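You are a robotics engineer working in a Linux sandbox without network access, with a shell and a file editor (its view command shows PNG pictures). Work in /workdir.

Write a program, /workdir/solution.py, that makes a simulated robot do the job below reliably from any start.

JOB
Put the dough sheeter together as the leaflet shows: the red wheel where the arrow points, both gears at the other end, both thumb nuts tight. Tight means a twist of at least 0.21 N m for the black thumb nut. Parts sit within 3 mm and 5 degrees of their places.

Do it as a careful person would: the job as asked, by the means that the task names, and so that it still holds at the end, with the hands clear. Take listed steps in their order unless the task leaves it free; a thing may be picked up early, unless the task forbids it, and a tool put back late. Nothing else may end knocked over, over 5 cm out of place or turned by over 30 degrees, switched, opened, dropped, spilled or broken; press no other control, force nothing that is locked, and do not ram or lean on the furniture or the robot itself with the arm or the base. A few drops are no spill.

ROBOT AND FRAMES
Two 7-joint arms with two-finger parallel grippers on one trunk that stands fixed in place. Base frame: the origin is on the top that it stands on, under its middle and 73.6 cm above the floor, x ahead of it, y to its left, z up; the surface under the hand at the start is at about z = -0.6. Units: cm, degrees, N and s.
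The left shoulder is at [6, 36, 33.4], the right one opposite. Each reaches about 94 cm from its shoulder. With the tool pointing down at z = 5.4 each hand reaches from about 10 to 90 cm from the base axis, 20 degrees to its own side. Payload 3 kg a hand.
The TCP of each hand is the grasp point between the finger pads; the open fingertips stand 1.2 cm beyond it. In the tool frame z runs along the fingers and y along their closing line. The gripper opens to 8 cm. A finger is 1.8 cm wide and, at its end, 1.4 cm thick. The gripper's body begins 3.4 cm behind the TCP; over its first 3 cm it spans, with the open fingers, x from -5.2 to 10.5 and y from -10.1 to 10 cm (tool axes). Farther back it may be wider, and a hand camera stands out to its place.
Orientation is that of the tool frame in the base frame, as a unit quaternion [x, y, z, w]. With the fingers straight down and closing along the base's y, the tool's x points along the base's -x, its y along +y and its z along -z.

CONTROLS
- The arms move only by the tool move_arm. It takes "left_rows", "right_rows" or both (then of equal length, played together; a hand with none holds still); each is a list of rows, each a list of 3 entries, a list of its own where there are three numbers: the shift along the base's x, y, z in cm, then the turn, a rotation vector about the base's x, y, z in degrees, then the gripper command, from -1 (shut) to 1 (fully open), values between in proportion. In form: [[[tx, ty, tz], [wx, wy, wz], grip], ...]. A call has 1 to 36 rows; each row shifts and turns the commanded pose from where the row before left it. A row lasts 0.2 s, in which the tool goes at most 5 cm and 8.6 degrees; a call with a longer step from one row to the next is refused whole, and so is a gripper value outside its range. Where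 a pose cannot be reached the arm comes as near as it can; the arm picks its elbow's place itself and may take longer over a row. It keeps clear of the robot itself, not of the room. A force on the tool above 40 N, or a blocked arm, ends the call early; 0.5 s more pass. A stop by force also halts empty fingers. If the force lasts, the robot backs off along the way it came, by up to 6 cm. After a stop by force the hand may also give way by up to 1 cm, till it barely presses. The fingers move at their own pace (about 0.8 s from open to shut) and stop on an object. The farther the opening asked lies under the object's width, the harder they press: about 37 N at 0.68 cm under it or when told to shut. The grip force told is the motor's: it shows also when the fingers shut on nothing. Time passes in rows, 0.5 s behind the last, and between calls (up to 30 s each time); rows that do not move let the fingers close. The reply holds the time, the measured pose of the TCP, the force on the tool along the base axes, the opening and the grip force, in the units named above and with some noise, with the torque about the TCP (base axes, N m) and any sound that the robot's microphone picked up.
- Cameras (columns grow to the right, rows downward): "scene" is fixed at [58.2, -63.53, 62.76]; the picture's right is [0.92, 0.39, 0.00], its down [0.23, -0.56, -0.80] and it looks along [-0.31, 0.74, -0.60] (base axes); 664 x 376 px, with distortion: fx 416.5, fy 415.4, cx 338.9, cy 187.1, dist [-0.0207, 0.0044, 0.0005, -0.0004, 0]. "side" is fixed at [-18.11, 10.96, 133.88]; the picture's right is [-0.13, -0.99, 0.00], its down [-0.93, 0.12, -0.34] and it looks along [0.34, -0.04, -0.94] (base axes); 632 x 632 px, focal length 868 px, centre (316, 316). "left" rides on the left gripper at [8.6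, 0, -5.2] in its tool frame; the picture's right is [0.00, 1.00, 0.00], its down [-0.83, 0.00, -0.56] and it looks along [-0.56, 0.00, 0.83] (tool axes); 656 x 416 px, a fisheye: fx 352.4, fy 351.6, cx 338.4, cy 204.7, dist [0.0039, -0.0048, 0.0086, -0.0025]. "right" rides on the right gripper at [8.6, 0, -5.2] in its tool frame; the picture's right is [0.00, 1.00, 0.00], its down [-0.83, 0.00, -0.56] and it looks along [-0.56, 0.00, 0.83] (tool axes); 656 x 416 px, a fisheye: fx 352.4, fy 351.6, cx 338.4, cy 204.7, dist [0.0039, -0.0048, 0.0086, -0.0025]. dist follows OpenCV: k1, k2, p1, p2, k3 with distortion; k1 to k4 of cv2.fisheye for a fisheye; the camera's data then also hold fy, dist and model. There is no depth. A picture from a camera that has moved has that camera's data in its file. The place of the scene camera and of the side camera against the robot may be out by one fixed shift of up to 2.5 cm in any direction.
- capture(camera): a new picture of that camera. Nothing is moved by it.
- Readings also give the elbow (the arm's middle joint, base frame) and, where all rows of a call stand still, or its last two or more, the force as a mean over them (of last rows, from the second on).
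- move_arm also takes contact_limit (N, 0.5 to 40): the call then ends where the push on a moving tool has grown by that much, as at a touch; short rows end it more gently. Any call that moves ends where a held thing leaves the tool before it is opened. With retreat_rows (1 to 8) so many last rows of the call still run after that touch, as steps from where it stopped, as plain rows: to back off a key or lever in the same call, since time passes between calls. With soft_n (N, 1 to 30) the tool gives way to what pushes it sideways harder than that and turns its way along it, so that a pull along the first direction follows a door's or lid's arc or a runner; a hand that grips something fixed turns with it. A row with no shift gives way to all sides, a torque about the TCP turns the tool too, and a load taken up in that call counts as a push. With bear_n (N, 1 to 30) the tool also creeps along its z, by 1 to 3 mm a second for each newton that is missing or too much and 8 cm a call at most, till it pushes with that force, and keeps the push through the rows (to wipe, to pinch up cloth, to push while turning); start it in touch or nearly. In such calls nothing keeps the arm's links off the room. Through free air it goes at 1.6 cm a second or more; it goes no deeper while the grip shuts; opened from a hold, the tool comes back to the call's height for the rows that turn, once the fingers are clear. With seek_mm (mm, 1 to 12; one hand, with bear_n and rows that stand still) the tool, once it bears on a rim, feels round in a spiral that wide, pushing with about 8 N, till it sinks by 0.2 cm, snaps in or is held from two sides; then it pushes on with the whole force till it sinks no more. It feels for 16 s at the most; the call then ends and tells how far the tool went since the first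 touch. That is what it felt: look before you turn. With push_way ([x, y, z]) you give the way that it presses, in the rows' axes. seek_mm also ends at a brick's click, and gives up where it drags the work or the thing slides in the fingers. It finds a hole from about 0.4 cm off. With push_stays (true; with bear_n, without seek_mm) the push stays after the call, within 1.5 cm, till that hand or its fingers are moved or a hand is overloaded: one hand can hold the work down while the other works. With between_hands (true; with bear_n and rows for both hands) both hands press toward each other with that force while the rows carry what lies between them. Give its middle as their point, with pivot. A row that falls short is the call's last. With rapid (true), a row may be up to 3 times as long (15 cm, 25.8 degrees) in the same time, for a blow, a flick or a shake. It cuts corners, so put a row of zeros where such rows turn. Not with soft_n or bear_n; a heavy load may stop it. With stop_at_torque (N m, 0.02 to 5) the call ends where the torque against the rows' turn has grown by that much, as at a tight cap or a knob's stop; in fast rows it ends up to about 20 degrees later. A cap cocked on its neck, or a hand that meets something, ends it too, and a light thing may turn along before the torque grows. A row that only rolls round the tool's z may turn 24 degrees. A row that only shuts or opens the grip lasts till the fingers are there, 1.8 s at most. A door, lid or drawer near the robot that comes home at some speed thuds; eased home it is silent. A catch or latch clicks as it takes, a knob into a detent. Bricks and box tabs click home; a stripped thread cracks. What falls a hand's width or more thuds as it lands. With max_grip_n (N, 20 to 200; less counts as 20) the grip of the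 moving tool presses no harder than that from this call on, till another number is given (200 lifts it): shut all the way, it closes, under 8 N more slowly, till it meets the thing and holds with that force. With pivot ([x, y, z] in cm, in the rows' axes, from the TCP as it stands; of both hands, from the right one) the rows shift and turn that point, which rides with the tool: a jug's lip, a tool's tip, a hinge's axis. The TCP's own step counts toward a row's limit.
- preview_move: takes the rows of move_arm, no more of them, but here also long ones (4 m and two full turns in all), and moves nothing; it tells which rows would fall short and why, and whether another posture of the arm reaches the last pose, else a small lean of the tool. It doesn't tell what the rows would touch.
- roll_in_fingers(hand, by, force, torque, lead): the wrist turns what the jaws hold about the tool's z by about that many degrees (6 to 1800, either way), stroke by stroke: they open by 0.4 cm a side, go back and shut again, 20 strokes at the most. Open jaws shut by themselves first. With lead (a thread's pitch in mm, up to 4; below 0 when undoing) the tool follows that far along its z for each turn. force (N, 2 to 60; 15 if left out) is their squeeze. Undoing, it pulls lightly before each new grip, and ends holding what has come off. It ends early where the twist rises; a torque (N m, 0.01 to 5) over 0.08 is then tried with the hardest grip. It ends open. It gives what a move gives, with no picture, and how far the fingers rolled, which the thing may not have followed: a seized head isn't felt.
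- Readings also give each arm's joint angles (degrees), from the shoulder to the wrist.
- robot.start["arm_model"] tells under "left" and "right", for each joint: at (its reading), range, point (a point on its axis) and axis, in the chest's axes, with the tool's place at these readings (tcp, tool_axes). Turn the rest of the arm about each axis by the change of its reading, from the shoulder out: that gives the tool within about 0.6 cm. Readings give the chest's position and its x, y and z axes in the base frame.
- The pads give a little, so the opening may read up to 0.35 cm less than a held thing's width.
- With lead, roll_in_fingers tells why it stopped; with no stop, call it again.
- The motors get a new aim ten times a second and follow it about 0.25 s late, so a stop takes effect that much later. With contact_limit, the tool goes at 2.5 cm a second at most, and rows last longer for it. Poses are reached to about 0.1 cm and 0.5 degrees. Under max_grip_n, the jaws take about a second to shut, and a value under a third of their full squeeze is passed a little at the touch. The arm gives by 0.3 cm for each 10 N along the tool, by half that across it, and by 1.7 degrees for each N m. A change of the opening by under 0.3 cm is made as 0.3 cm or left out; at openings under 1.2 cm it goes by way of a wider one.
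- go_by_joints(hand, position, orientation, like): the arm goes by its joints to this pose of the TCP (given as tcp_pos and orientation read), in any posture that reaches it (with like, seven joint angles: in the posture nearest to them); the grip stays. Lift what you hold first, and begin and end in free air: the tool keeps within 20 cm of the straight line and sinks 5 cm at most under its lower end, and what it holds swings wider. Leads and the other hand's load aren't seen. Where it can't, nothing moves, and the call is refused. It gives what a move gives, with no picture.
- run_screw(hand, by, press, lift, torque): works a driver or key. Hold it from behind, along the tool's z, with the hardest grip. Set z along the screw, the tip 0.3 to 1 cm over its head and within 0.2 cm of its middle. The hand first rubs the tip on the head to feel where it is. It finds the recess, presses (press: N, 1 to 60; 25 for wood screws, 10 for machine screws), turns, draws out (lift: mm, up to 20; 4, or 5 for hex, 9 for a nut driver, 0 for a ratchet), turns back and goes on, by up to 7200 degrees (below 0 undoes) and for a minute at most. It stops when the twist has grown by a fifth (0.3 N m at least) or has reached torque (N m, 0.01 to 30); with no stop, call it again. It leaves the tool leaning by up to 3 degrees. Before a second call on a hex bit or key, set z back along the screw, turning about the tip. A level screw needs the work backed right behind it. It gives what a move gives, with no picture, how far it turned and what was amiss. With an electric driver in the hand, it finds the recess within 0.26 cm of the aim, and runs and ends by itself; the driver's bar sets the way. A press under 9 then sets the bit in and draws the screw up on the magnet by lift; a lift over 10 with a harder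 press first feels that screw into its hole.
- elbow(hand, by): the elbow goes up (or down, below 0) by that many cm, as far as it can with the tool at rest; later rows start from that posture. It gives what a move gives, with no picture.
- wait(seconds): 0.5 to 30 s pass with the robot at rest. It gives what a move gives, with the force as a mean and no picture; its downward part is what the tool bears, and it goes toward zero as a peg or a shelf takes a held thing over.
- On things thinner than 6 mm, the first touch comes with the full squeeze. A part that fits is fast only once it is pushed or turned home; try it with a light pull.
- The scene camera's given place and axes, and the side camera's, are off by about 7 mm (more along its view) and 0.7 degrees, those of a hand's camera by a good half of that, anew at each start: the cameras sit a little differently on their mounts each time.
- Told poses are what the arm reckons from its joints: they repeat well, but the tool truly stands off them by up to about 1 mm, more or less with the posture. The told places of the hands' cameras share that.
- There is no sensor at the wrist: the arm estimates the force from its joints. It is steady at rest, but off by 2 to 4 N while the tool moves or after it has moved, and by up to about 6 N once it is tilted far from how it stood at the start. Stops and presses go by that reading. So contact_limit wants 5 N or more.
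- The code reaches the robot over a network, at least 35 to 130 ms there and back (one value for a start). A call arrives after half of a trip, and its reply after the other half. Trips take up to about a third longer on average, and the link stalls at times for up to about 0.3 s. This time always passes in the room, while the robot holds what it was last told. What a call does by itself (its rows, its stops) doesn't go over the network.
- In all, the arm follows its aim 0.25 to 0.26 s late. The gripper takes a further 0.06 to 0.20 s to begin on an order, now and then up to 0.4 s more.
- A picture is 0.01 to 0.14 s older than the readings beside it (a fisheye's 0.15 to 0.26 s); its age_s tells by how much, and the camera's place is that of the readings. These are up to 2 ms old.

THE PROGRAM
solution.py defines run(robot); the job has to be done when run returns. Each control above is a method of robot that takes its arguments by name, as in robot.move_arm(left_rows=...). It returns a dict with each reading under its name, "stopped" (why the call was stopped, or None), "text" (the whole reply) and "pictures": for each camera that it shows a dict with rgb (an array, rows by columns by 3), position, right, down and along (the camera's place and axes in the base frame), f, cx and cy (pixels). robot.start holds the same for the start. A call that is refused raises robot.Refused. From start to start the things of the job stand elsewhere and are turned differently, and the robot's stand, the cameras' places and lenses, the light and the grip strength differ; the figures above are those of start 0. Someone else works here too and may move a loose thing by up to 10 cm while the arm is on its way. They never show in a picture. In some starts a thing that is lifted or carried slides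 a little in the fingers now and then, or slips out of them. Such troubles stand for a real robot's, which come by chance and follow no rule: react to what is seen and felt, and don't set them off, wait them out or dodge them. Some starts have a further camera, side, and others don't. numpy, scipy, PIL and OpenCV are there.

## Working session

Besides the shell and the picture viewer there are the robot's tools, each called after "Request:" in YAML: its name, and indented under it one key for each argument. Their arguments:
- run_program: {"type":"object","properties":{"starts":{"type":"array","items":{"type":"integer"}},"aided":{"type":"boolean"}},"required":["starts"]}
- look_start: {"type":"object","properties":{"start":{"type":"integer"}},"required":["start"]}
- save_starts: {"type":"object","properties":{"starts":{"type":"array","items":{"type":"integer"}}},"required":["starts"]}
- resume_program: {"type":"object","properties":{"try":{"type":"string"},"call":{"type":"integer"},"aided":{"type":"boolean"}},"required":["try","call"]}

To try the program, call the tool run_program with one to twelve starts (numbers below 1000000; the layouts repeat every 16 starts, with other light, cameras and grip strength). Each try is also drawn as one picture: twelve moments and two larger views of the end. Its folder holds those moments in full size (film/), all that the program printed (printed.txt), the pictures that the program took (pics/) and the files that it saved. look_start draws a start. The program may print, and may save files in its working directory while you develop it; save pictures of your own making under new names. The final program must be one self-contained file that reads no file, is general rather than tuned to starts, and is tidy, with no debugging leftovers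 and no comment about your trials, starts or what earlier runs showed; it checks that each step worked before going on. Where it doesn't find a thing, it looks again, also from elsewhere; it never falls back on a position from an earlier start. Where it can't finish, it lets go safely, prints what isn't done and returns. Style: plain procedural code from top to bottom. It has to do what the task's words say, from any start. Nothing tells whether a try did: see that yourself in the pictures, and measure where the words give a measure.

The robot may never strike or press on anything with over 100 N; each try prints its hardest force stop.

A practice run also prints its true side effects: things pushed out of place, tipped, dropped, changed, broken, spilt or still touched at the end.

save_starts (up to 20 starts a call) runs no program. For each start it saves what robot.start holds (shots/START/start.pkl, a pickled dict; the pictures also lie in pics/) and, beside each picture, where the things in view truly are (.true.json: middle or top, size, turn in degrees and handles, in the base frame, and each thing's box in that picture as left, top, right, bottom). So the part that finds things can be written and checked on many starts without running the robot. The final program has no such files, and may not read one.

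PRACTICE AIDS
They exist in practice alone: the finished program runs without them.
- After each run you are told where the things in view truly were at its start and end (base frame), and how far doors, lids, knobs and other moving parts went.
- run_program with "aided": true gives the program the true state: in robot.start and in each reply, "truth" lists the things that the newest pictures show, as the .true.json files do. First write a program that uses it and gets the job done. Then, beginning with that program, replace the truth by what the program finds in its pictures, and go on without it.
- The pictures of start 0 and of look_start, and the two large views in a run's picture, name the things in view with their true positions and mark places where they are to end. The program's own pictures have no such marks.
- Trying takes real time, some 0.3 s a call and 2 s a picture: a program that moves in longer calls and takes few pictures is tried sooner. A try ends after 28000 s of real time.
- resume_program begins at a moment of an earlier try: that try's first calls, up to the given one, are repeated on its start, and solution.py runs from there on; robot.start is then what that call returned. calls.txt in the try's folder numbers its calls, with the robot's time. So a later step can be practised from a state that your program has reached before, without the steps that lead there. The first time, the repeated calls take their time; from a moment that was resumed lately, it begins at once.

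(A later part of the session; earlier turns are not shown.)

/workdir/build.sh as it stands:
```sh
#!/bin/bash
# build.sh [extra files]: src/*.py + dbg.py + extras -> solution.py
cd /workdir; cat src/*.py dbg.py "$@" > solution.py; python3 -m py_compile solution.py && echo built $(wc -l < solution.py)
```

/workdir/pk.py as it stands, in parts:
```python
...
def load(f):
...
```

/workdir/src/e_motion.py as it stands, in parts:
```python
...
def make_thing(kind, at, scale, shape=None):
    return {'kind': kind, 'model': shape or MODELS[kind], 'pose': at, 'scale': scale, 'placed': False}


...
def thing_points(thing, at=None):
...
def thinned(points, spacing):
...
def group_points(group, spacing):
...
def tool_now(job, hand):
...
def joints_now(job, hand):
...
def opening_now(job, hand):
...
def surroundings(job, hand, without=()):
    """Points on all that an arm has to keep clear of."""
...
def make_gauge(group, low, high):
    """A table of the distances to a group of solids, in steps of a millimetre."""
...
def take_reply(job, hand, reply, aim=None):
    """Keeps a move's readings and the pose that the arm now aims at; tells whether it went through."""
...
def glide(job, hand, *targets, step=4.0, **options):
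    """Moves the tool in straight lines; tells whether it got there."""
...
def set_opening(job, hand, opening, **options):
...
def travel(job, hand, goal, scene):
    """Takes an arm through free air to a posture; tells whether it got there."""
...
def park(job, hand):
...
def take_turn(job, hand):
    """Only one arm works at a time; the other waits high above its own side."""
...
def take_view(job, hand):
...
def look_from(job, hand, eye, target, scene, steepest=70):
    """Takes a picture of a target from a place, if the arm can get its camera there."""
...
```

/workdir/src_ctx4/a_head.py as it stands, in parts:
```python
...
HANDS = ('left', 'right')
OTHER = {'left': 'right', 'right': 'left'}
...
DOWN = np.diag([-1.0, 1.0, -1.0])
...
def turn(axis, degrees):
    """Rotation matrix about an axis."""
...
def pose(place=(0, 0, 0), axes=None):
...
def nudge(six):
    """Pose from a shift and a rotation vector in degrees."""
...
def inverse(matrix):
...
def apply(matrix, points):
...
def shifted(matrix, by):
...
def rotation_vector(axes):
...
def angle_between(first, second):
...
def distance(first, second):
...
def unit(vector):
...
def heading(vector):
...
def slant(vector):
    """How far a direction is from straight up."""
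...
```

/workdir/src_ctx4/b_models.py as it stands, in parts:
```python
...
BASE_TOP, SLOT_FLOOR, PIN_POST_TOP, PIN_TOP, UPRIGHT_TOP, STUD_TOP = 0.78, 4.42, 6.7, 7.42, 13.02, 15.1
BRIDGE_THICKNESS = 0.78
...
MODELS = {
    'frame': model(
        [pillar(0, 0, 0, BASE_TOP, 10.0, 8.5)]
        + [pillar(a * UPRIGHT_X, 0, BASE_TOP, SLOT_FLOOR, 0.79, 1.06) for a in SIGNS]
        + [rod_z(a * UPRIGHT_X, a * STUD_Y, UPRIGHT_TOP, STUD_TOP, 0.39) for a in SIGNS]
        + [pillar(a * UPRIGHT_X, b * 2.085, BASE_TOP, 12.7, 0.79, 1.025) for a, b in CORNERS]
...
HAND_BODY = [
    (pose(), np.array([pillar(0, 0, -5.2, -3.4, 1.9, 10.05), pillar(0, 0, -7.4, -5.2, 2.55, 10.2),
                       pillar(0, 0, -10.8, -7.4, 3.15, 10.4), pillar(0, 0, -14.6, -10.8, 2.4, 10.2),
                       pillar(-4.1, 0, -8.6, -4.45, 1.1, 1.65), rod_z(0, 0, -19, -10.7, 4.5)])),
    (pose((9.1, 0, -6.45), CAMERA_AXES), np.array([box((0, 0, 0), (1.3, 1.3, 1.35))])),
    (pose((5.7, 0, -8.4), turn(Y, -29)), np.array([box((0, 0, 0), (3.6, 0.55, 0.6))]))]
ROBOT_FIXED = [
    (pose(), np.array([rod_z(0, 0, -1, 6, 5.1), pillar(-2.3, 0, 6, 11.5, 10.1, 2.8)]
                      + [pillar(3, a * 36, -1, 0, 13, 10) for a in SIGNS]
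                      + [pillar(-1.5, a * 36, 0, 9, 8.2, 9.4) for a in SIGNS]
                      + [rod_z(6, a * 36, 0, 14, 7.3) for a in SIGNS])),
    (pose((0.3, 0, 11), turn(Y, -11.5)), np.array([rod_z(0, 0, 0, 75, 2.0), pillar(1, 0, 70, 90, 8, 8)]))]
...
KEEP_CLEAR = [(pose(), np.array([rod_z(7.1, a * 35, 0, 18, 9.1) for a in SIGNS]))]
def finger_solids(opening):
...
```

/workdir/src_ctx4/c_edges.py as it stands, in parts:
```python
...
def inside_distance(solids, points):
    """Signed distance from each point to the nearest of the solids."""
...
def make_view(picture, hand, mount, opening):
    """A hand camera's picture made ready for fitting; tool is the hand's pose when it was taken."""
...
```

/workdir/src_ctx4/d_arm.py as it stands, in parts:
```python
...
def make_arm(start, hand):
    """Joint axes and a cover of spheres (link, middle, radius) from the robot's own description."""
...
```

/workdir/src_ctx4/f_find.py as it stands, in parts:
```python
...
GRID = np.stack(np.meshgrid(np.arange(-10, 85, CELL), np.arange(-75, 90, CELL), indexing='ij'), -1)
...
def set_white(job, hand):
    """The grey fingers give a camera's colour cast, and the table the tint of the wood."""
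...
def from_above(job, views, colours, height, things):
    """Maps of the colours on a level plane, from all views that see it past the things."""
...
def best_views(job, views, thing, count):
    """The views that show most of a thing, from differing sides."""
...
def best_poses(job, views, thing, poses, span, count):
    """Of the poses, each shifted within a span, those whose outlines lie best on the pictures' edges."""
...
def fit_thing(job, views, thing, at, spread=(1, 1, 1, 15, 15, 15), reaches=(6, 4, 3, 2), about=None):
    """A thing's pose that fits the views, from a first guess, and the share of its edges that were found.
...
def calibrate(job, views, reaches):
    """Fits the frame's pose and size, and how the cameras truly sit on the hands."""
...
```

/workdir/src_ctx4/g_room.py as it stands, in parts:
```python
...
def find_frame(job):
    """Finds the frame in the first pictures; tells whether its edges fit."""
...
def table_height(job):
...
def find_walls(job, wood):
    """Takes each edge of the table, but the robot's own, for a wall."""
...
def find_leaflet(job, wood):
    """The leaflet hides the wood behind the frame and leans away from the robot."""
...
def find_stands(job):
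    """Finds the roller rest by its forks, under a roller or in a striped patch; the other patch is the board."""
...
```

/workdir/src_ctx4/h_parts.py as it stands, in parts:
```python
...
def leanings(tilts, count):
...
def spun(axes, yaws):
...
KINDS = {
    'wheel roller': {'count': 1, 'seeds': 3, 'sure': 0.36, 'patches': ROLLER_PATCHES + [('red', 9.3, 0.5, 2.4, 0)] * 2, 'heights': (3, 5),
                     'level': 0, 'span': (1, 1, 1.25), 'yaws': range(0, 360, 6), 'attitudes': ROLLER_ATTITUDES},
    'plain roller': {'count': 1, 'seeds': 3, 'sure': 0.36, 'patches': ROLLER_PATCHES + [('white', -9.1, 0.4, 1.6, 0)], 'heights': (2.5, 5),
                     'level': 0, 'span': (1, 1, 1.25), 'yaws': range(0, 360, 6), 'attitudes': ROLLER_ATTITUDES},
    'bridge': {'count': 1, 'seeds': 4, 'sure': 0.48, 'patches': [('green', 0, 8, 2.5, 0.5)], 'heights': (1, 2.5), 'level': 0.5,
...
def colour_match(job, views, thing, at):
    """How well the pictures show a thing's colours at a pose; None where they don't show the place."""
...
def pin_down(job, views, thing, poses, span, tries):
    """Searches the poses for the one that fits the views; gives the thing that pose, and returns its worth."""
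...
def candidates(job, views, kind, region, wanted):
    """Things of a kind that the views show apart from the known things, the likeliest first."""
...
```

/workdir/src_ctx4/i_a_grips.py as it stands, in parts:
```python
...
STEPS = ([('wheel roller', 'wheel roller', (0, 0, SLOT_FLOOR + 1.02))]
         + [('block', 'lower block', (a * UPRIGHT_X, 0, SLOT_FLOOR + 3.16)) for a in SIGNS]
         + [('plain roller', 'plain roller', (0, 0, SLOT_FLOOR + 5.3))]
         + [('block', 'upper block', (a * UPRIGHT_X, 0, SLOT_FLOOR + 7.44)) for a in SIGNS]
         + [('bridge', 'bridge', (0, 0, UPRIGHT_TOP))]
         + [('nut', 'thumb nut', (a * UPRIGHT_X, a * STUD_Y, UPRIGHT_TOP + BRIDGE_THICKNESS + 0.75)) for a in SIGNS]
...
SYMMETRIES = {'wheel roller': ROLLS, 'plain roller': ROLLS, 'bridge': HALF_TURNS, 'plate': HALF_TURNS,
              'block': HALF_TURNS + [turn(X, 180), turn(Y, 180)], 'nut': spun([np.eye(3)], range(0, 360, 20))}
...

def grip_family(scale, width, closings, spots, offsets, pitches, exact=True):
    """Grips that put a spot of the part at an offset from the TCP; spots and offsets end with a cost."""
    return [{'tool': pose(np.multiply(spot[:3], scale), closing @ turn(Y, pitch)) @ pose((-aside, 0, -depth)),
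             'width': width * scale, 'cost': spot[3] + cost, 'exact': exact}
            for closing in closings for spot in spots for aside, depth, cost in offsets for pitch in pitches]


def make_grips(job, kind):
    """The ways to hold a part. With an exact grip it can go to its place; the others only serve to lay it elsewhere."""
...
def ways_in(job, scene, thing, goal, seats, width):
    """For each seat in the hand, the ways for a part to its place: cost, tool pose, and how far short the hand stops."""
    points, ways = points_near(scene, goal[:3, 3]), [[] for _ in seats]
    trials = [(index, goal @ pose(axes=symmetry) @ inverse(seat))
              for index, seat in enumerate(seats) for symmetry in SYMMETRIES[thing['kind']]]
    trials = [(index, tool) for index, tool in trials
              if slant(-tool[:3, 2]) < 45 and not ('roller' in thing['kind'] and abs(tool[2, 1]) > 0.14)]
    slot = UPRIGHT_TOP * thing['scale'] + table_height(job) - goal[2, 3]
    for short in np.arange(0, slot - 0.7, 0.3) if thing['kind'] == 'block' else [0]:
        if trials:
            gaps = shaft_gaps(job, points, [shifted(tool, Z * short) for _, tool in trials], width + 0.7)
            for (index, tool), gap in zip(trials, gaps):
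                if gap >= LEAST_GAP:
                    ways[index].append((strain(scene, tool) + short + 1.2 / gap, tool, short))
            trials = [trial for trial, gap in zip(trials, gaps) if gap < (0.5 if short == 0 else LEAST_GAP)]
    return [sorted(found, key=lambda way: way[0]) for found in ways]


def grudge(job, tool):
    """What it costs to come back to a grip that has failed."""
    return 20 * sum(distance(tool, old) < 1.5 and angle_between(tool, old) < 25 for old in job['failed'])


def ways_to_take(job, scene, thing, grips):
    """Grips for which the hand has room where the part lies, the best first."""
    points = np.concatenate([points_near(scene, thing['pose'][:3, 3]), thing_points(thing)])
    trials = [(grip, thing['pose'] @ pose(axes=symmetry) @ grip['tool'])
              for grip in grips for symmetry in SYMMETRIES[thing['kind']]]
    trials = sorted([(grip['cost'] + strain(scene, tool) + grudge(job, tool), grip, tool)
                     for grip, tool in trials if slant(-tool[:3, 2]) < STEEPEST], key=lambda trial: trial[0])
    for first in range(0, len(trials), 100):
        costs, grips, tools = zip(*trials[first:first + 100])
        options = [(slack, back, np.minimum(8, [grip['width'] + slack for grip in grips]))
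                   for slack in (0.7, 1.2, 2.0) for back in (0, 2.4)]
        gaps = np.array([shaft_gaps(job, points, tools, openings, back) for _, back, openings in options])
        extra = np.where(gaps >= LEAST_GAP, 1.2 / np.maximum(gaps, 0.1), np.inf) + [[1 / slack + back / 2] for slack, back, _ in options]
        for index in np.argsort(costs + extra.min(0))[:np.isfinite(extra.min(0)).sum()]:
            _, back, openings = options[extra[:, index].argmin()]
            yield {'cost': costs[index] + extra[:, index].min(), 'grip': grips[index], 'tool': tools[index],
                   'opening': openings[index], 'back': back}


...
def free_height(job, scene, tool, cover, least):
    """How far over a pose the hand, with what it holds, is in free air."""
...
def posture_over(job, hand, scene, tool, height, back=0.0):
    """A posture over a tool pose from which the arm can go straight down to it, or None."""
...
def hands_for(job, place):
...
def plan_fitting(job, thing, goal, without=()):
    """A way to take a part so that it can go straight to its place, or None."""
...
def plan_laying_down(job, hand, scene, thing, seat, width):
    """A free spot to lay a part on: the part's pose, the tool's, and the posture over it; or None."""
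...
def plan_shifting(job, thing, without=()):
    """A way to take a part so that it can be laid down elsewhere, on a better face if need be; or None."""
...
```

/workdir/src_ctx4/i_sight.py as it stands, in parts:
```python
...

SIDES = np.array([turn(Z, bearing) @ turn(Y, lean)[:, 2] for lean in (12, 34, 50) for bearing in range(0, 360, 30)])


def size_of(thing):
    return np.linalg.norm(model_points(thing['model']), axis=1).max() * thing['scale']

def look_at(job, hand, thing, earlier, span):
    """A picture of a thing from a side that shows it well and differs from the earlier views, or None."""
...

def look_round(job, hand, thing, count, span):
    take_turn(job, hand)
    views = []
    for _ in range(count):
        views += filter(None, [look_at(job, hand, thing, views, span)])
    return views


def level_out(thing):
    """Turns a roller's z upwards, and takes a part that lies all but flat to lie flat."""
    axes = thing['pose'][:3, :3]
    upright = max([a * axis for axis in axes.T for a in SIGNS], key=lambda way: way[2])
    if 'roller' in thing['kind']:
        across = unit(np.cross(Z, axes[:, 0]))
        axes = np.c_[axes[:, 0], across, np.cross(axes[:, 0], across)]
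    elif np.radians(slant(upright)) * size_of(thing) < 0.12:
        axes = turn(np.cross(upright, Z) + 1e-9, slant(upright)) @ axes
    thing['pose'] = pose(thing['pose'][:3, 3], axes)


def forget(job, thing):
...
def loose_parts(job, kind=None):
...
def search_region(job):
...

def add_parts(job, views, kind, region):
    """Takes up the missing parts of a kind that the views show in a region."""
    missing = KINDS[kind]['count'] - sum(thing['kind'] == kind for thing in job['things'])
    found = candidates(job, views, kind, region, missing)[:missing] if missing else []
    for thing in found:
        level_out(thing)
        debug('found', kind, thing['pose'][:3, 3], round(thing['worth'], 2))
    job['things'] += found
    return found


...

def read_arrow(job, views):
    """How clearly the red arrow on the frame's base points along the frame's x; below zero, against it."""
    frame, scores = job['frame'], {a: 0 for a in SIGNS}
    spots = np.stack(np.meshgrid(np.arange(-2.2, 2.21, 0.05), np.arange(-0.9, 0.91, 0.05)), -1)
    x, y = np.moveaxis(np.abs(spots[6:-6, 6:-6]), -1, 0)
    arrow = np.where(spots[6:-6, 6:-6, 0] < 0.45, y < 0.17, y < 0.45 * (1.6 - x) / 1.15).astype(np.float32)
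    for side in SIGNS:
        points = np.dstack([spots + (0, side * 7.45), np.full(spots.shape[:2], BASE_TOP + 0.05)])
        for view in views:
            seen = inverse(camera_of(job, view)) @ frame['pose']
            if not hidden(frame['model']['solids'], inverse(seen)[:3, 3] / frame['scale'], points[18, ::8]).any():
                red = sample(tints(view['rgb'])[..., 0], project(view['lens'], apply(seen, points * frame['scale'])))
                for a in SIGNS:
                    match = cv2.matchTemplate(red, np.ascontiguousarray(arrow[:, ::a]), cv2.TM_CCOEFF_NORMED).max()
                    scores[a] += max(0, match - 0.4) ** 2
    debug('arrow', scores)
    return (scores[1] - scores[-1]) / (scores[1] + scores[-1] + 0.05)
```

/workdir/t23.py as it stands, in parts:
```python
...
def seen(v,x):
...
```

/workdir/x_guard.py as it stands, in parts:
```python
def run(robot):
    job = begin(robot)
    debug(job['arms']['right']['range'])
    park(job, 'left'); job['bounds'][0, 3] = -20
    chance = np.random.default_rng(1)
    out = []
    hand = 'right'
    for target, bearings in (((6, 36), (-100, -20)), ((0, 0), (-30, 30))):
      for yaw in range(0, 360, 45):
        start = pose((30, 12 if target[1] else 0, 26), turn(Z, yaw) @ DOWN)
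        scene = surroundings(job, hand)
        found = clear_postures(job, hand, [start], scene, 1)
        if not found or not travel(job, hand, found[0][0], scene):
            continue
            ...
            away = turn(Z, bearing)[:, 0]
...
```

```bash
cd /workdir; export OMP_NUM_THREADS=1; cat > src/j_work.py <<'EOF'


# ---------------------------------------------------------------- taking and laying down

TOUCH = 7


def creep(job, hand, target, limit=TOUCH):
    """Goes to a pose, the last of the way slowly, and stops at a touch; tells whether it got there."""
    way = target[:3, 3] - job['aim'][hand][:3, 3]
    if np.linalg.norm(way) > 3.5 and not glide(job, hand, shifted(target, -2 * unit(way)), step=0.5, contact_limit=limit):
        return False
    return glide(job, hand, target, step=0.2, contact_limit=limit)


def rise(job, hand, height):
    return glide(job, hand, shifted(job['aim'][hand], Z * height), step=1.0)


def still_there(job, hand, thing):
    """Corrects a part's pose by a picture from where the hand is; tells whether the part shows there."""
    view = take_view(job, hand)
    at, share = fit_thing(job, [view], thing, thing['pose'], (0.3, 0.3, 0.01, 0.1, 0.1, 2), (9, 6, 4, 2))
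    match = colour_match(job, [view], thing, at)
    debug('still there', view['name'], round(share, 2), match and round(match, 2), at[:3, 3] - thing['pose'][:3, 3], round(angle_between(at, thing['pose']), 1))
    if match is None:
        return True
    if share < 0.25 or match < 0.25 or distance(at, thing['pose']) > 0.7:
        return False
    thing['pose'] = at
    return True


def find_seat(job, view, spread):
    """Corrects how the held part sits in the hand, and searches wider if it has slid."""
    held = job['held']
    thing, pads = held['thing'], view['tool'] @ pose((0, 0, 0.4))
    start = view['tool'] @ held['seat']
    at, share = fit_thing(job, [view], thing, start, spread, (10, 6, 4, 3, 2), pads)
    if share < 0.8 * held['share']:
        debug('seat doubtful', round(share, 2))
        for pitch in (0, -4, 4, -9, 9, -16, 16, -25, 25):
            for slide in ((0, 0), (0, 0.4), (0.4, 0), (-0.4, 0), (0, 0.9)):
                guess = pads @ nudge(np.array([slide[0], 0, slide[1], 0, pitch, 0.0])) @ inverse(pads) @ start
                trial = fit_thing(job, [view], thing, guess, (0.3, 0.1, 0.3, 1, 5, 1), (16, 10, 6, 4, 3, 2), pads)
                at, share = max((at, share), (trial[0], trial[1] - 0.04), key=lambda fit: fit[1])
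            if share > 0.85 * held['share']:
                break
    debug('seat', view['name'], round(share, 2), (inverse(pads) @ at @ inverse(start) @ pads)[:3, 3], rotation_vector((inverse(pads) @ at @ inverse(start) @ pads)[:3, :3]))
    if share > 0.25:
        held['seat'], held['share'], thing['pose'] = inverse(view['tool']) @ at, share, at


def take(job, thing, plan):
    """Picks a part up; tells whether the hand now holds it in free air."""
    hand, grip = plan['hand'], inverse(thing['pose']) @ plan['tool']
    take_turn(job, hand)
    job['busy'], back = hand, pose((0, 0, -plan['back']))
    job['tried'].append((plan['tool'], 4))
    if not travel(job, hand, plan['joints'], surroundings(job, hand)):
        job['tried'].append((plan['tool'], 16))
        return False
    set_opening(job, hand, plan['opening'])
    if not still_there(job, hand, thing):
        return False
    there = creep(job, hand, shifted(thing['pose'] @ grip @ back, 3 * Z)) and still_there(job, hand, thing)
    lying = thing['pose']
    for station in [shifted(lying @ grip @ back, 3 * Z), lying @ grip @ back] + [lying @ grip] * (plan['back'] > 0):
        there = there and creep(job, hand, station)
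    off = inverse(tool_now(job, hand)) @ lying @ grip
    debug('take', hand, there, off[:3, 3])
    if there:
        set_opening(job, hand, 0)
        debug('closed', opening_now(job, hand), round(plan['grip']['width'], 2), job['reply'][hand + '_wrist_force'], job['reply'][hand + '_grasp_force'])
        if abs(opening_now(job, hand) - plan['grip']['width']) < (0.3 if plan['grip']['exact'] else 0.9):
            seat = nudge(np.r_[off[:3, 3] * (1, 0, 1) - Y * plan.get('aside', 0), rotation_vector(off[:3, :3]) * Y]) @ inverse(grip)
            job['held'] = {'hand': hand, 'thing': thing, 'seat': seat, 'opening': opening_now(job, hand), 'share': 0.45,
                           'origin': {**plan, 'at': lying, 'tool': lying @ grip}}
            if creep(job, hand, shifted(job['aim'][hand], Z), 30) and rise(job, hand, plan['height'] - 1):
                debug('lifted', opening_now(job, hand), job['reply'][hand + '_wrist_force'], job['reply'][hand + '_moment'])
                find_seat(job, take_view(job, hand), (0.05, 0.1, 0.05, 0.5, 1, 0.5) if plan['grip']['exact'] else (0.3, 0.3, 0.3, 8, 8, 8))
                return True
            creep(job, hand, lying @ grip, 15)
            job['held'], thing['pose'] = None, lying
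        set_opening(job, hand, plan['opening'])
    job['tried'].append((plan['tool'], 16))
    glide(job, hand, job['aim'][hand] @ back)
    rise(job, hand, max(1, plan['tool'][2, 3] + plan['height'] - job['aim'][hand][2, 3]))
    return False


def let_go(job, height):
    held, job['held'] = job['held'], None
    set_opening(job, held['hand'], loosened(held['opening']))
    rise(job, held['hand'], height)


def lay_down(job):
    """Lays the held part on a free spot of the table, or else back where it was."""
    held = job['held']
    hand, thing = held['hand'], held['thing']
    scene = surroundings(job, hand)
    for plan in (plan_laying_down(job, hand, scene, thing, held['seat'], held['opening']), held['origin']):
        if plan and travel(job, hand, plan['joints'], scene):
            for limit in (8, 12):
                if job['aim'][hand][2, 3] > plan['tool'][2, 3] + 0.25:
                    creep(job, hand, shifted(plan['tool'], -0.3 * Z), limit)
            debug('laid', plan['at'][:3, 3], tool_now(job, hand)[:3, 3] - plan['tool'][:3, 3])
            let_go(job, plan['height'])
            thing['pose'] = plan['at']
            return
    raise RuntimeError('there is no place to lay the ' + thing['kind'] + ' down')


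# ---------------------------------------------------------------- fitting

# How far over its place a part first meets the frame; rollers and blocks meet the top of the slots.
ENTRIES = {'bridge': STUD_TOP - UPRIGHT_TOP, 'nut': STUD_TOP - UPRIGHT_TOP - BRIDGE_THICKNESS, 'plate': PIN_TOP - PIN_POST_TOP}


def sight_in(job, local):
    """From a picture of the held part over the frame, the tool's pose that puts the part at a pose in the frame."""
    view, frame = take_view(job, job['held']['hand']), job['frame']
    find_seat(job, view, (0.03, 0.05, 0.03, 0.3, 0.5, 0.3))
    about = frame['pose'] @ pose(local[:3, 3])
    at, share = fit_thing(job, [view], frame, frame['pose'], (0.2, 0.2, 0.03, 0.05, 0.05, 0.5), (6, 4, 3, 2), about)
    debug('frame', view['name'], round(share, 2), (inverse(about) @ at @ pose(local[:3, 3]))[:3, 3], rotation_vector((inverse(about) @ at)[:3, :3]))
    return (at if share > 0.25 else frame['pose']) @ local @ inverse(job['held']['seat'])


def steady(job, hand, target):
    """Brings the tool to a pose, making up for the sag of the arm and the stick of its joints."""
    creep(job, hand, target, 10)
    for _ in range(3):
        now = tool_now(job, hand)
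        off = np.r_[target[:3, 3] - now[:3, 3], rotation_vector(target[:3, :3] @ now[:3, :3].T)]
        if job['reply']['stopped'] or np.linalg.norm(off * (1, 1, 0.3, 0.05, 0.05, 0.15)) < 0.045:
            break
        aim = job['aim'][hand]
        glide(job, hand, pose(aim[:3, 3] + 0.6 * off[:3], nudge(0.6 * off)[:3, :3] @ aim[:3, :3]))


def push_home(job, tool, short):
    """Lowers the held part till the tool is nearly at a pose, a little aside if it catches; tells whether it went in."""
    hand = job['held']['hand']
    start = job['aim'][hand]
    depth = tool_now(job, hand)[2, 3] - tool[2, 3] - (short or -0.2)
    for aside in [(0, 0), (0, 0.12), (0, -0.12), (0.12, 0), (-0.12, 0)]:
        over = shifted(start, job['frame']['pose'][:3, :2] @ aside)
        glide(job, hand, over, step=0.5)
        glide(job, hand, shifted(over, -Z * depth), step=0.2, contact_limit=12)
        debug('push', aside, tool_now(job, hand)[:3, 3] - tool[:3, 3], job['reply'][hand + '_wrist_force'], job['reply'][hand + '_moment'], take_view(job, hand)['name'])
        if tool_now(job, hand)[2, 3] - tool[2, 3] < short + 0.25:
            return True
        glide(job, hand, over, step=0.5)
    return False


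def put_in(job, goal):
    """Takes the held part to its place and lets it go there; tells whether it went in."""
    held = job['held']
    hand, thing = held['hand'], held['thing']
    scene = surroundings(job, hand)
    for _, tool, short in ways_in(job, scene, thing, goal, [held['seat']], held['opening'])[0][:6]:
        height = free_height(job, scene, tool, scene['cover'], 3)
        joints = posture_over(job, hand, scene, tool, height)
        if joints is not None and travel(job, hand, joints, scene):
            break
    else:
        return False
    local = inverse(job['frame']['pose']) @ tool @ held['seat']
    entry = ENTRIES.get(thing['kind'], UPRIGHT_TOP + 1.1 - local[2, 3] / thing['scale']) * thing['scale']
    debug('put in', thing['kind'], 'height', height, 'entry', round(entry, 2), 'short', short, 'tilt', round(slant(-tool[:3, 2])), joints)
    for _ in range(2):
        creep(job, hand, shifted(sight_in(job, local), Z * (entry + 0.5)), 10)
        tool = sight_in(job, local)
        steady(job, hand, shifted(tool, Z * (entry + 0.5)))
        if start_thread(job, goal, entry) if thing['kind'] == 'nut' else push_home(job, tool, short):
            break
        rise(job, hand, tool[2, 3] + height - job['aim'][hand][2, 3])
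    else:
        return False
    if thing['kind'] == 'nut':
        run_down(job, goal)
        rise(job, hand, height + 2)
    else:
        let_go(job, height - short)
    thing['pose'] = job['frame']['pose'] @ local
    return True


# ---------------------------------------------------------------- the thumb nuts

PITCH_MM, TIGHT, SNUG = 1.25, 0.21, 0.36


def bear_down(job, degrees, **options):
    """Pushes the held nut down lightly while turning it clockwise about its own axis."""
    held = job['held']
    hand, count = held['hand'], max(2, int(np.ceil(abs(degrees) / 8)))
    rows = [[[0, 0, 0], [0, 0, -degrees / count], -1]] * count
    if degrees:
        options['pivot'] = (held['thing']['pose'][:3, 3] - tool_now(job, hand)[:3, 3]).tolist()
    take_reply(job, hand, job['robot'].move_arm(**{hand + '_rows': rows}, bear_n=6, **options))
    debug('bear', round(degrees), held['thing']['pose'][:3, 3], job['reply'][hand + '_wrist_force'], job['reply'][hand + '_moment'], job['reply']['stopped'])


def start_thread(job, goal, entry):
    """Sets the held nut on its stud and gives it a first turn; tells whether it has sunk on to the thread."""
    hand, thing = job['held']['hand'], job['held']['thing']
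    glide(job, hand, shifted(job['aim'][hand], -1.2 * Z), step=0.1, contact_limit=6)
    debug('touch', thing['pose'][:3, 3] - goal[:3, 3])
    for seeking in (False, True):
        if seeking:
            bear_down(job, 0, seek_mm=3)
        if joints_now(job, hand)[6] > -110:
            bear_down(job, max(-270, -120 - joints_now(job, hand)[6]))
        bear_down(job, 200)
        if thing['pose'][2, 3] < goal[2, 3] + entry - 0.3:
            return True
    return False


def tighten(job, hand):
    """Twists the nut between the fingers a little at a time; gives the twist that it bore."""
    opening, twists = opening_now(job, hand), []
    glide(job, hand, job['aim'][hand] @ pose(axes=turn(Z, min(0, 40 - joints_now(job, hand)[6]) - 4)))
    glide(job, hand, job['aim'][hand] @ pose(axes=turn(Z, 4)), job['aim'][hand] @ pose(axes=turn(Z, 6)))
    idle = job['reply'][hand + '_moment'][2]
    set_opening(job, hand, 0)
    while len(twists) < 24 and sum(twist > SNUG for twist in twists) < 3:
        glide(job, hand, job['aim'][hand] @ pose(axes=turn(Z, 2)))
        twists.append(job['reply'][hand + '_moment'][2] - idle)
    debug('twists', idle, np.array(twists))
    set_opening(job, hand, opening)
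    return sorted(twists)[-3]


def run_down(job, goal):
    """Screws the nut that the hand has started down on to the bridge, and tightens it."""
    held, job['held'] = job['held'], None
    hand, thing = held['hand'], held['thing']
    over = thing['pose'][2, 3] - goal[2, 3]
    set_opening(job, hand, held['opening'] + 1)
    for _ in range(9):
        upright = turn(Z, heading(-job['aim'][hand][:3, 0])) @ DOWN
        steady(job, hand, pose(goal[:3, 3] + Z * (max(over, 0) + 1.0), upright))
        take_reply(job, hand, job['robot'].roll_in_fingers(hand=hand, by=720, force=15, torque=SNUG, lead=PITCH_MM))
        job['grip'][hand] = opening_now(job, hand) / 4 - 1
        over = max(0, over - job['reply']['fingers rolled'] / 360 * PITCH_MM / 10)
        stopped, view = job['reply']['stopped'], take_view(job, hand)
        at, share = fit_thing(job, [view], thing, shifted(goal, Z * over), (0.05, 0.05, 0.3, 0.3, 0.3, 0.01), (12, 8, 5, 3, 2))
        debug('rolled', job['reply']['fingers rolled'], stopped, view['name'], round(over, 2), round(share, 2), at[:3, 3] - goal[:3, 3], joints_now(job, hand))
        if share > 0.3:
            over = at[2, 3] - goal[2, 3]
        if over < (0.25 if stopped else 0.02) and tighten(job, hand) > TIGHT + 0.06:
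            return
    rise(job, hand, 6)
    raise RuntimeError('a thumb nut does not come tight')


# ---------------------------------------------------------------- the steps

def goal_of(job, place):
    return job['frame']['pose'] @ pose(np.multiply(place, job['frame']['scale']))


def find_dropped(job, goal):
    """After a slip: frees the hand and looks where the part has come to lie."""
    held, job['held'] = job['held'], None
    hand, thing = held['hand'], held['thing']
    print('The', thing['kind'], 'slipped out of the fingers; looking for it.')
    set_opening(job, hand, loosened(held['opening']))
    rise(job, hand, max(2, 24 + table_height(job) - job['aim'][hand][2, 3]))
    if goal is not None and np.linalg.norm(thing['pose'][:2, 3] - goal[:2, 3]) < 1 and thing['kind'] != 'nut':
        thing['pose'] = min((goal @ pose(axes=symmetry) for symmetry in SYMMETRIES[thing['kind']]),
                            key=lambda at: angle_between(at, thing['pose']))
        if seated(job, hand, thing):
            return
    find_again(job, thing)


def handle(job, thing, goal=None):
    """One attempt to fit a part; with no goal, or no grip that serves, to lay it on a better spot."""
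    thing['tries'] += 1
    if not inspect(job, thing):
        return find_again(job, thing)
    for neighbour in burdens(job, thing):
        if neighbour['tries'] <= thing['tries']:
            return handle(job, neighbour)
    plan = (goal is not None and plan_fitting(job, thing, goal)) or plan_shifting(job, thing)
    if not plan:
        for neighbour in blockers(job, thing):
            if neighbour['tries'] <= thing['tries']:
                return handle(job, neighbour)
        return debug('no plan', thing['kind'])
    debug('plan', thing['kind'], plan['hand'], 'exact' if 'ways' in plan['grip'] else 'shift', round(plan['cost'], 1), 'tilt', round(slant(-plan['tool'][:3, 2])), plan['grip']['tool'][:3, 3], round(plan['opening'], 1), plan['height'], plan['back'])
    try:
        if take(job, thing, plan):
            if 'ways' in plan['grip'] and put_in(job, goal):
                seated(job, plan['hand'], thing)
            else:
                lay_down(job)
    except InterruptedError:
        find_dropped(job, goal)


def fit_part(job, kind, name, place):
    """One step of the leaflet."""
    goal = goal_of(job, place)
    for _ in range(10):
        checkpoint(job)
        if not loose_parts(job, kind):
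            look_for(job, kind)
        if not loose_parts(job, kind):
            raise RuntimeError('the ' + name + ' was not found')
        thing = min(loose_parts(job, kind), key=lambda part: 15 * part['tries'] + 40 * len(burdens(job, part))
                    + distance(part['pose'], goal))
        handle(job, thing, goal)
        if thing['placed']:
            return
    raise RuntimeError('the ' + name + ' could not be fitted')


def clear_the_frame(job):
    """Moves the parts away that lie on the frame's base or that the rollers would lock in."""
    for _ in range(12):
        checkpoint(job)
        crowding = [thing for thing in loose_parts(job) if crowds_the_frame(job, thing) and thing['tries'] < 5]
        debug('crowding', [(thing['kind'], thing['pose'][:3, 3]) for thing in crowding])
        if not crowding:
            return
        handle(job, min(crowding, key=lambda thing: thing['tries']))
EOF
python3 - <<'EOF'
p='/workdir/src/i_a_grips.py'; s=open(p).read()
s=s.replace('''def grip_family(''','''def loosened(width, slack=0.7):
    """The opening at which the fingers are clear of a width."""
    return np.clip(np.add(width, slack), 1.3, 8)


def grip_family(''',1)
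s=s.replace("for _, tool in trials], width + 0.7)","for _, tool in trials], loosened(width))")
s=s.replace("options = [(slack, back, np.minimum(8, [grip['width'] + slack for grip in grips]))","options = [(slack, back, loosened([grip['width'] for grip in grips], slack))")
s=s.replace('''    """What it costs to come back to a grip that has failed."""
    return 20 * sum(distance(tool, old) < 1.5 and angle_between(tool, old) < 25 for old in job['failed'])''','''    """What it costs to come back to a grip that has been tried."""
    return sum(cost for old, cost in job['tried'] if distance(tool, old) < 1.5 and angle_between(tool, old) < 25)''')
s+='''

def neighbours(job, thing, reach):
    """The other loose parts that come so near to a part, the nearest first."""
    tree = cKDTree(thing_points(thing))
    gaps = [(tree.query(thinned(thing_points(other), 0.5))[0].min(), other) for other in loose_parts(job) if other is not thing]
    return [other for gap, other in sorted(gaps, key=lambda pair: pair[0]) if gap < reach]


def burdens(job, thing):
    """The parts that would be caught if a part were lifted."""
    swept = np.concatenate([thinned(thing_points(thing), 0.4) + Z * height for height in np.arange(0.4, 5, 0.4)])
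    return [other for other in neighbours(job, thing, 2) if other['pose'][2, 3] > thing_points(thing)[:, 2].min() + 0.3
            and inside_distance(other['model']['solids'], apply(inverse(other['pose']), swept) / other['scale']).min() < -0.15]


def blockers(job, thing):
    """The parts that leave the hand no room at a part."""
    near = neighbours(job, thing, 8)
    for other in near:
        if plan_shifting(job, thing, [other]):
            yield other
    if len(near) > 1 and plan_shifting(job, thing, near):
        yield from near


def crowds_the_frame(job, thing):
    """Whether a part lies on the frame's base, or where the fitted rollers would be in the way of the hand."""
    frame = job['frame']
    outside = (np.abs(apply(inverse(frame['pose']), thing_points(thing))[:, :2]) - np.multiply((10, 8.5), frame['scale'])).max(1).min()
    if outside > 8 or thing['kind'] == 'wheel roller':
        return False
    fitted = np.concatenate([thing_points(make_thing(kind, goal_of(job, place), frame['scale']))
                             for kind, _, place in STEPS if 'roller' in kind and kind != thing['kind']])
    if outside < -0.3 or cKDTree(fitted[:, :2]).query(thing_points(thing)[:, :2])[0].min() < 1:
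        return True
    points = np.r_[fitted, thing_points(frame)]
    scene = {'points': points, 'tree': cKDTree(points), 'arm': job['arms']['left']}
    return not any(slant(-way['tool'][:3, 2]) < 35 for way in ways_to_take(job, scene, thing, job['grips'][thing['kind']]))
'''
open(p,'w').write(s)

p='/workdir/src/e_motion.py'; s=open(p).read()
s=s.replace("'scale': scale, 'placed': False}","'scale': scale, 'placed': False, 'tries': 0}")
open(p,'w').write(s)

p='/workdir/src/i_sight.py'; s=open(p).read()
a=s.index('def look_round('); b=s.index('def level_out(')
s=s[:a]+'''def look_round(job, hand, thing, count, span, earlier=()):
    """The earlier views of a thing and so many more."""
    take_turn(job, hand)
    views = list(earlier)
    for _ in range(count):
        views += filter(None, [look_at(job, hand, thing, views, span)])
    return views


def survey(job, spread=0):
    """Pictures of the whole table from both hands."""
    views = []
    for hand, side in (('right', -1), ('left', 1)):
        take_turn(job, hand)
        scene = surroundings(job, hand)
        for eye, target in SURVEY:
            eye = np.multiply(eye, (1, side, 1)) + job['chance'].uniform(-spread, spread, 3)
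            views += filter(None, [look_from(job, hand, eye, np.multiply(target, (1, side, 1)), scene)])
    return views


'''+s[b:]
s=s.replace('''for bearing in range(0, 360, 30)])
''','''for bearing in range(0, 360, 30)])
# Where a hand's camera looks from and at to see its half of the table.
SURVEY = [((42, 14, 42), (30, 6, 0)), ((24, 12, 42), (36, 2, 0)), ((22, 22, 42), (13, 16, 0)),
          ((28, 38, 42), (26, 46, 0)), ((44, 38, 42), (48, 46, 0)), ((44, 22, 42), (56, 24, 0))]
''',1)
a=s.index('def add_parts('); b=s.index('def read_arrow(')
s=s[:a]+'''def missing(job, kind):
    return KINDS[kind]['count'] - sum(thing['kind'] == kind for thing in job['things'])


def add_parts(job, views, kind, region, least=0.25):
    """Takes up the missing parts of a kind that the views show in a region."""
    found = candidates(job, views, kind, region, missing(job, kind)) if missing(job, kind) else []
    for thing in found:
        thing['worth'] -= 0.1 * sum(np.linalg.norm(place - thing['pose'][:3, 3]) < 1.5 for place in job['vain'])
        debug('candidate', kind, thing['pose'][:3, 3], round(thing['worth'], 2), round(slant(thing['pose'][:3, 2])))
    for thing in sorted(found, key=lambda thing: -thing['worth'])[:missing(job, kind)]:
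        if thing['worth'] > least:
            level_out(thing)
            job['things'].append(thing)


def look_for(job, kind, place=None):
    """Looks for missing parts: round a place where one was, all over the table, and round the frame."""
    views, wanted, sure = [], missing(job, kind) - 1, 0.9 * KINDS[kind]['sure']
    if place is not None:
        spot = make_thing('spot', pose((*place[:2], table_height(job) + 2)), 1.0, MODELS['block'])
        views += look_round(job, hands_for(job, place)[0], spot, 4, 34)
        add_parts(job, views, kind, search_region(job) & (np.linalg.norm(GRID - place[:2], axis=-1) < 22), sure)
    if missing(job, kind) > wanted:
        views += survey(job, 4)
        add_parts(job, views, kind, search_region(job), sure)
    if missing(job, kind) > wanted:
        for hand in HANDS:
            views += look_round(job, hand, job['frame'], 4, 25)
        add_parts(job, views, kind, search_region(job), 0.2)


def find_again(job, thing):
    forget(job, thing)
    look_for(job, thing['kind'], thing['pose'][:3, 3])


def inspect(job, thing):
    """Pins a part down from nearby, and sees that its neighbours have not moved; tells whether the part is there."""
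    hand, span = hands_for(job, thing['pose'][:3, 3])[0], 21 + size_of(thing) / 2
    views = look_round(job, hand, thing, 2, span) or look_round(job, OTHER[hand], thing, 2, span)
    facts, start = KINDS[thing['kind']], thing['pose']
    poses = [pose(start[:3, 3], axes @ start[:3, :3]) for axes in spun([np.eye(3)], range(-6, 7, 3))]
    worth = pin_down(job, views, thing, poses, (1, 1, 1), 2) if views else 0
    if views and (worth < facts['sure'] + 0.1 or size_of(thing) < 3):
        views = look_round(job, views[0]['hand'], thing, int(worth < facts['sure']), span, views)
        poses = [thing['pose']] + [pose(start[:3, 3], turn(Z, heading(start[:3, 0])) @ axes) for axes in facts['attitudes']]
        worth = pin_down(job, views, thing, poses, (1, 1, 1), 5)
    level_out(thing)
    debug('inspect', thing['kind'], [view['name'] for view in views], round(worth, 2), thing['pose'][:3, 3], thing['pose'][:3, 3] - start[:3, 3], thing['pose'][2, :3])
    thing['worth'] = worth
    if worth < 0.7 * facts['sure']:
        job['vain'].append(start[:3, 3])
        return False
    for other in neighbours(job, thing, 16):
        match = colour_match(job, views, other, other['pose'])
        debug('  neighbour', other['kind'], other['pose'][:2, 3], match and round(match, 2))
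        if match is not None and match < 0.15:
            find_again(job, other)
    return True


def seated(job, hand, thing):
    """Looks whether a part sits at its place. If not, it counts as a loose part where it is seen."""
    goal, views = thing['pose'], []

    def off(at):
        return np.linalg.norm(thing_points(thing, at) - thing_points(thing, goal), axis=1).max()

    for _ in range(2):
        views = look_round(job, hand, thing, 2, 20, views)
        at, share = fit_thing(job, views, thing, goal, (0.15, 0.15, 0.4, 2, 2, 2))
        debug('seated', [view['name'] for view in views], round(share, 2), at[:3, 3] - goal[:3, 3], round(off(at), 2))
        if share > 0.42 and off(at) < 0.3:
            break
    else:
        poses = [pose(goal[:3, 3] + 1.5 * Z, axes @ goal[:3, :3]) for axes in leanings((0, 6, 12), 8)]
        for guess in best_poses(job, views, thing, poses, (0.5, 0.5, 1.75), 4):
            other, other_share = fit_thing(job, views, thing, guess)
            at, share = max((at, share), (other, other_share - 0.06), key=lambda fit: fit[1])
        debug('seated?', round(share, 2), at[:3, 3] - goal[:3, 3], round(off(at), 2))
    thing['placed'] = share > 0.3 and off(at) < 0.45
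    if not thing['placed']:
        thing['pose'] = at
    return thing['placed']


'''+s[b:]
open(p,'w').write(s)
EOF
cat > src/k_run.py <<'EOF'


# ---------------------------------------------------------------- the job

def begin(robot):
    """All that the program keeps track of. Till the room is seen, its bounds are drawn close."""
    job = {'robot': robot, 'reply': robot.start, 'things': [], 'held': None, 'chance': np.random.default_rng(0),
           'arms': {hand: make_arm(robot.start, hand) for hand in HANDS}, 'grip': dict.fromkeys(HANDS, 1.0),
           'hand points': group_points(HAND_BODY, 2.2), 'robot points': group_points(ROBOT_FIXED + KEEP_CLEAR, 1.0),
           'body gauge': make_gauge(HAND_BODY, (-6.3, 0, -20.1), (12.1, 11.6, -2.2)),
           'finger gauge': make_gauge([(pose(), finger_solids(0)[3:])], (-2.2, -1.2, -4.5), (2.3, 3.8, 2.4)),
           'bounds': np.array([[0, 0, -1, -28], [1, 0, 0, 66], [0, 1, 0, 52], [0, -1, 0, 52.0]]),
           'views': [], 'white': {}, 'wood': {}, 'tried': [], 'vain': [], 'busy': None, 'done': 0}
    job['aim'] = {hand: tool_now(job, hand) for hand in HANDS}
    job['told mounts'] = {hand: inverse(job['aim'][hand]) @ make_view(robot.start['pictures'][hand], hand, pose(), 8)['tool']
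                          for hand in HANDS}
    job['mounts'] = dict(job['told mounts'])
    return job


def learn_the_room(job):
    """Finds the frame, the walls and the leaflet, and how the cameras sit on the hands."""
    for spread in (0, 4, 4):
        job['views'] += survey(job, spread)
        for hand in HANDS:
            set_white(job, hand)
        if find_frame(job):
            break
        job['things'] = []
    else:
        raise RuntimeError('the frame was not found')
    wood = from_above(job, job['views'], ['wood'], table_height(job), job['things'])['wood']
    find_walls(job, wood)
    find_leaflet(job, wood)
    job['leaflet'] = job['things'][-1]
    job['frame views'] = [view for hand in HANDS for view in look_round(job, hand, job['frame'], 4, 27)]
    calibrate(job, job['frame views'] + best_views(job, job['views'], job['frame'], 4), (8, 5, 4, 3, 2, 2))
    debug('near', job['frame']['pose'][:3, 3], heading(job['frame']['pose'][:3, 0]), job['frame']['scale'], [(inverse(job['told mounts'][h]) @ job['mounts'][h])[:3, 3] for h in HANDS])
    job['views'] += job['frame views']
    job['grips'] = {kind: make_grips(job, kind) for kind in KINDS}


def take_stock(job):
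    """Finds all the parts, and goes nearer to those that are in doubt."""
    for kind in KINDS:
        add_parts(job, job['views'], kind, search_region(job))
    find_stands(job)
    for kind in list(KINDS) * 2:
        for thing in loose_parts(job, kind):
            if thing['worth'] < 0.9 * KINDS[kind]['sure'] and not thing['tries']:
                thing['tries'] = 0.1
                if not inspect(job, thing):
                    forget(job, thing)
        if missing(job, kind):
            look_for(job, kind)


def follow_the_arrow(job):
    """Turns the frame's x to where the arrow points."""
    views = job['frame views']
    for hand in HANDS * 2:
        if abs(read_arrow(job, views)) > 0.4:
            break
        views += look_round(job, hand, job['frame'], 3, 23)
    if read_arrow(job, views) < 0:
        job['frame']['pose'] = job['frame']['pose'] @ pose(axes=turn(Z, 180))


def withdraw(job):
    """Lays down what is still held, and takes both hands clear."""
    try:
        if job['held']:
            lay_down(job)
    except (RuntimeError, InterruptedError):
        hand = job['held']['hand']
        job['held'], opening = None, job['held']['opening']
        creep(job, hand, shifted(job['aim'][hand], Z * (table_height(job) + 1.5 - job['aim'][hand][2, 3])), 10)
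        set_opening(job, hand, loosened(opening))
        rise(job, hand, 10)
    for hand in HANDS:
        park(job, hand)


def run(robot):
    job = begin(robot)
    resume(job)
    try:
        if not job.get('mark'):  # dev
            learn_the_room(job)
            take_stock(job)
            follow_the_arrow(job)
        if job['done'] == 0:  # dev
            clear_the_frame(job)
        for step in STEPS[job['done']:]:
            fit_part(job, *step)
            job['done'] += 1
        print('The dough sheeter is put together.')
    except (RuntimeError, robot.Refused) as trouble:
        print('Stopped: %s. Not fitted: %s.' % (trouble, ', '.join(name for _, name, _ in STEPS[job['done']:])))
    withdraw(job)
EOF
cat > dbg.py <<'EOF'


import sys as _sys, pickle as _pickle, time as _time, os as _os
np.set_printoptions(precision=2, suppress=True, linewidth=200)
_T0 = _time.time()
RESUME = None
_LAST = {}


def debug(*words):
    with open('log.txt', 'a') as out:
        print('[%4.0f %4.0f]' % (_time.time() - _T0, _time.process_time()), *words, file=out)


def keep_view(job, view, picture):
    job['count'] = job.get('count', 0) + 1
    view['name'] = 'v%03d' % job['count']
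    small = dict(picture)
    small['rgb'] = cv2.imencode('.png', picture['rgb'])[1]
    _pickle.dump((small, view['hand'], job['told mounts'][view['hand']], view['opening'], job['reply']['clock'],
                  {h: joints_now(job, h) for h in HANDS}), open(view['name'] + '.pkl', 'wb'))
    _pickle.dump(_state(job), open('s' + view['name'][1:] + '.pkl', 'wb'))


def _state(job):
    state = {k: v for k, v in job.items() if k not in ('robot', 'views', 'frame views', 'body gauge', 'finger gauge', 'grips', 'reply', 'hand points', 'robot points')}
    state['reply'] = {k: v for k, v in job['reply'].items() if k != 'pictures'}
    return state


def checkpoint(job):
    job['mark'] = job.get('mark', 0) + 1
    job['reply'] = job['robot'].wait(seconds=0.5)
    debug('== checkpoint', job['mark'], 'step', job.get('done'), 'clock', job['reply']['clock'], 'held', bool(job['held']))
    _pickle.dump(_state(job), open('c%02d.pkl' % job['mark'], 'wb'))


def resume(job):
    if RESUME is None:
        return
    old = _pickle.loads(RESUME)
    for thing in old['things']:
        thing.setdefault('tries', 0)
        if thing['kind'] in MODELS:
            thing['model'] = MODELS[thing['kind']]
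    if 'step' in old:
        old['done'] = old.pop('step')
    job.update(old)
    job['grips'] = {kind: make_grips(job, kind) for kind in KINDS}


def debug_move(job, hand, through, aim):
    if not through:
        now, r = tool_now(job, hand), job['reply']
        debug('  !', _sys._getframe(3).f_code.co_name, _sys._getframe(2).f_code.co_name, hand, (r['stopped'] or 'short')[:110], now[:3, 3], 'off', now[:3, 3] - aim[:3, 3], round(angle_between(now, aim), 1), 'F', r[hand + '_wrist_force'], 'w', r[hand + '_gripper_width'])
    for line in job['reply']['text'].split('\n'):
        if 'sound' in line or 'heard' in line or 'thud' in line or 'crack' in line:
            debug('  sound:', line[:150])
EOF
python3 - <<'EOF'
p='/workdir/src/k_run.py'; s=open(p).read()
s=s.replace("    job = begin(robot)\n    resume(job)\n","    job = begin(first_start(robot))\n    resume(job)\n") if False else s
open(p,'w').write(s)
EOF
python3 -c "
import pickle;s=pickle.load(open('/workdir/shots/3/start.pkl','rb'));print(s.keys())"
```

```text
dict_keys(['stopped', 'text', 'clock', 'left_tcp_pos', 'left_orientation', 'left_wrist_force', 'left_moment', 'left_gripper_width', 'left_grasp_force', 'left_joint angles', 'left_elbow', 'right_tcp_pos', 'right_orientation', 'right_wrist_force', 'right_moment', 'right_gripper_width', 'right_grasp_force', 'right_joint angles', 'right_elbow', 'chest position', 'chest axes', 'pictures', 'arm_model'])
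```

```bash
cd /workdir; export OMP_NUM_THREADS=1; python3 - <<'EOF'
p='/workdir/src/k_run.py'; s=open(p).read()
s=s.replace('''            if thing['worth'] < 0.9 * KINDS[kind]['sure'] and not thing['tries']:
                thing['tries'] = 0.1
                if not inspect(job, thing):
                    forget(job, thing)
''','''            if thing['worth'] < 0.8 * KINDS[kind]['sure'] and not inspect(job, thing):
                forget(job, thing)
''')
s=s.replace('''    resume(job)
    try:
        if not job.get('mark'):  # dev
            learn_the_room(job)
            take_stock(job)
            follow_the_arrow(job)
        if job['done'] == 0:  # dev
            clear_the_frame(job)
''','''    try:
        learn_the_room(job)
        take_stock(job)
        follow_the_arrow(job)
        clear_the_frame(job)
''')
open(p,'w').write(s)
p='/workdir/dbg.py'; s=open(p).read()
a=s.index('def resume(job):'); b=s.index('def debug_move')
s=s[:a]+'''_begin, _learn, _stock, _arrow, _clear = begin, learn_the_room, take_stock, follow_the_arrow, clear_the_frame


def begin(robot):
    if RESUME is None:
        return _begin(robot)
    job = {'tried': [], 'vain': [], 'done': 0, **_pickle.loads(RESUME)}
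    for thing in job['things']:
        thing.setdefault('tries', 0)
        if thing['kind'] in MODELS:
            thing['model'] = MODELS[thing['kind']]
    if 'step' in job:
        job['done'] = job.pop('step')
    job.update({'robot': robot, 'views': [], 'hand points': group_points(HAND_BODY, 2.2), 'robot points': group_points(ROBOT_FIXED + KEEP_CLEAR, 1.0),
                'body gauge': make_gauge(HAND_BODY, (-6.3, 0, -20.1), (12.1, 11.6, -2.2)),
                'finger gauge': make_gauge([(pose(), finger_solids(0)[3:])], (-2.2, -1.2, -4.5), (2.3, 3.8, 2.4))})
    job['grips'] = {kind: make_grips(job, kind) for kind in KINDS}
    return job


def learn_the_room(job):
    RESUME or _learn(job)


def take_stock(job):
    RESUME or _stock(job)


def follow_the_arrow(job):
    RESUME or _arrow(job)


def clear_the_frame(job):
    job['done'] or _clear(job)


'''+s[b:]
open(p,'w').write(s)
EOF
python3 rs.py 013 26; python3 -m pyflakes solution.py 2>/dev/null | head
```

```text
built 2343
try 013_start3 call 416 clock 698.5 698.5
```

Request:
resume_program:
  try: "013_start3"
  call: 416

```text
start 3: the program ran to its end; ended at 1328 s after 194 calls; force stops 0; side effects: none; picture: runs/017_start3/film.png
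truly, at the start (base frame, cm): wheel roller middle [17.8, -2.8, 2.7], turned 122.0 degrees; plain roller middle [33.5, -28.6, 4.6], turned -106.0 degrees; brass block middle [16.0, 26.2, 0.8], turned -115.0 degrees; brass block middle [6.8, 15.2, 0.8], turned 108.0 degrees; brass block middle [39.9, 28.2, 1.7], turned 139.0 degrees; brass block middle [28.8, 48.0, 0.8], turned 49.0 degrees; green bridge middle [40.6, 16.5, 2.0], turned -180.0 degrees; white feed plate middle [54.1, 29.1, 0.9], turned 108.0 degrees; white feed plate middle [47.8, -27.5, 0.9], turned -37.0 degrees; black thumb nut middle [35.9, 38.2, 1.4], turned 156.0 degrees; black thumb nut middle [29.9, 30.4, 1.4], turned -41.0 degrees; leaflet middle [62.6, 1.2, 12.4], turned -90.0 degrees; sheeter parts board middle [32.3, 27.9, 0.5], turned -92.0 degrees
truly, at the end (base frame, cm): 
The dough sheeter is put together.
```

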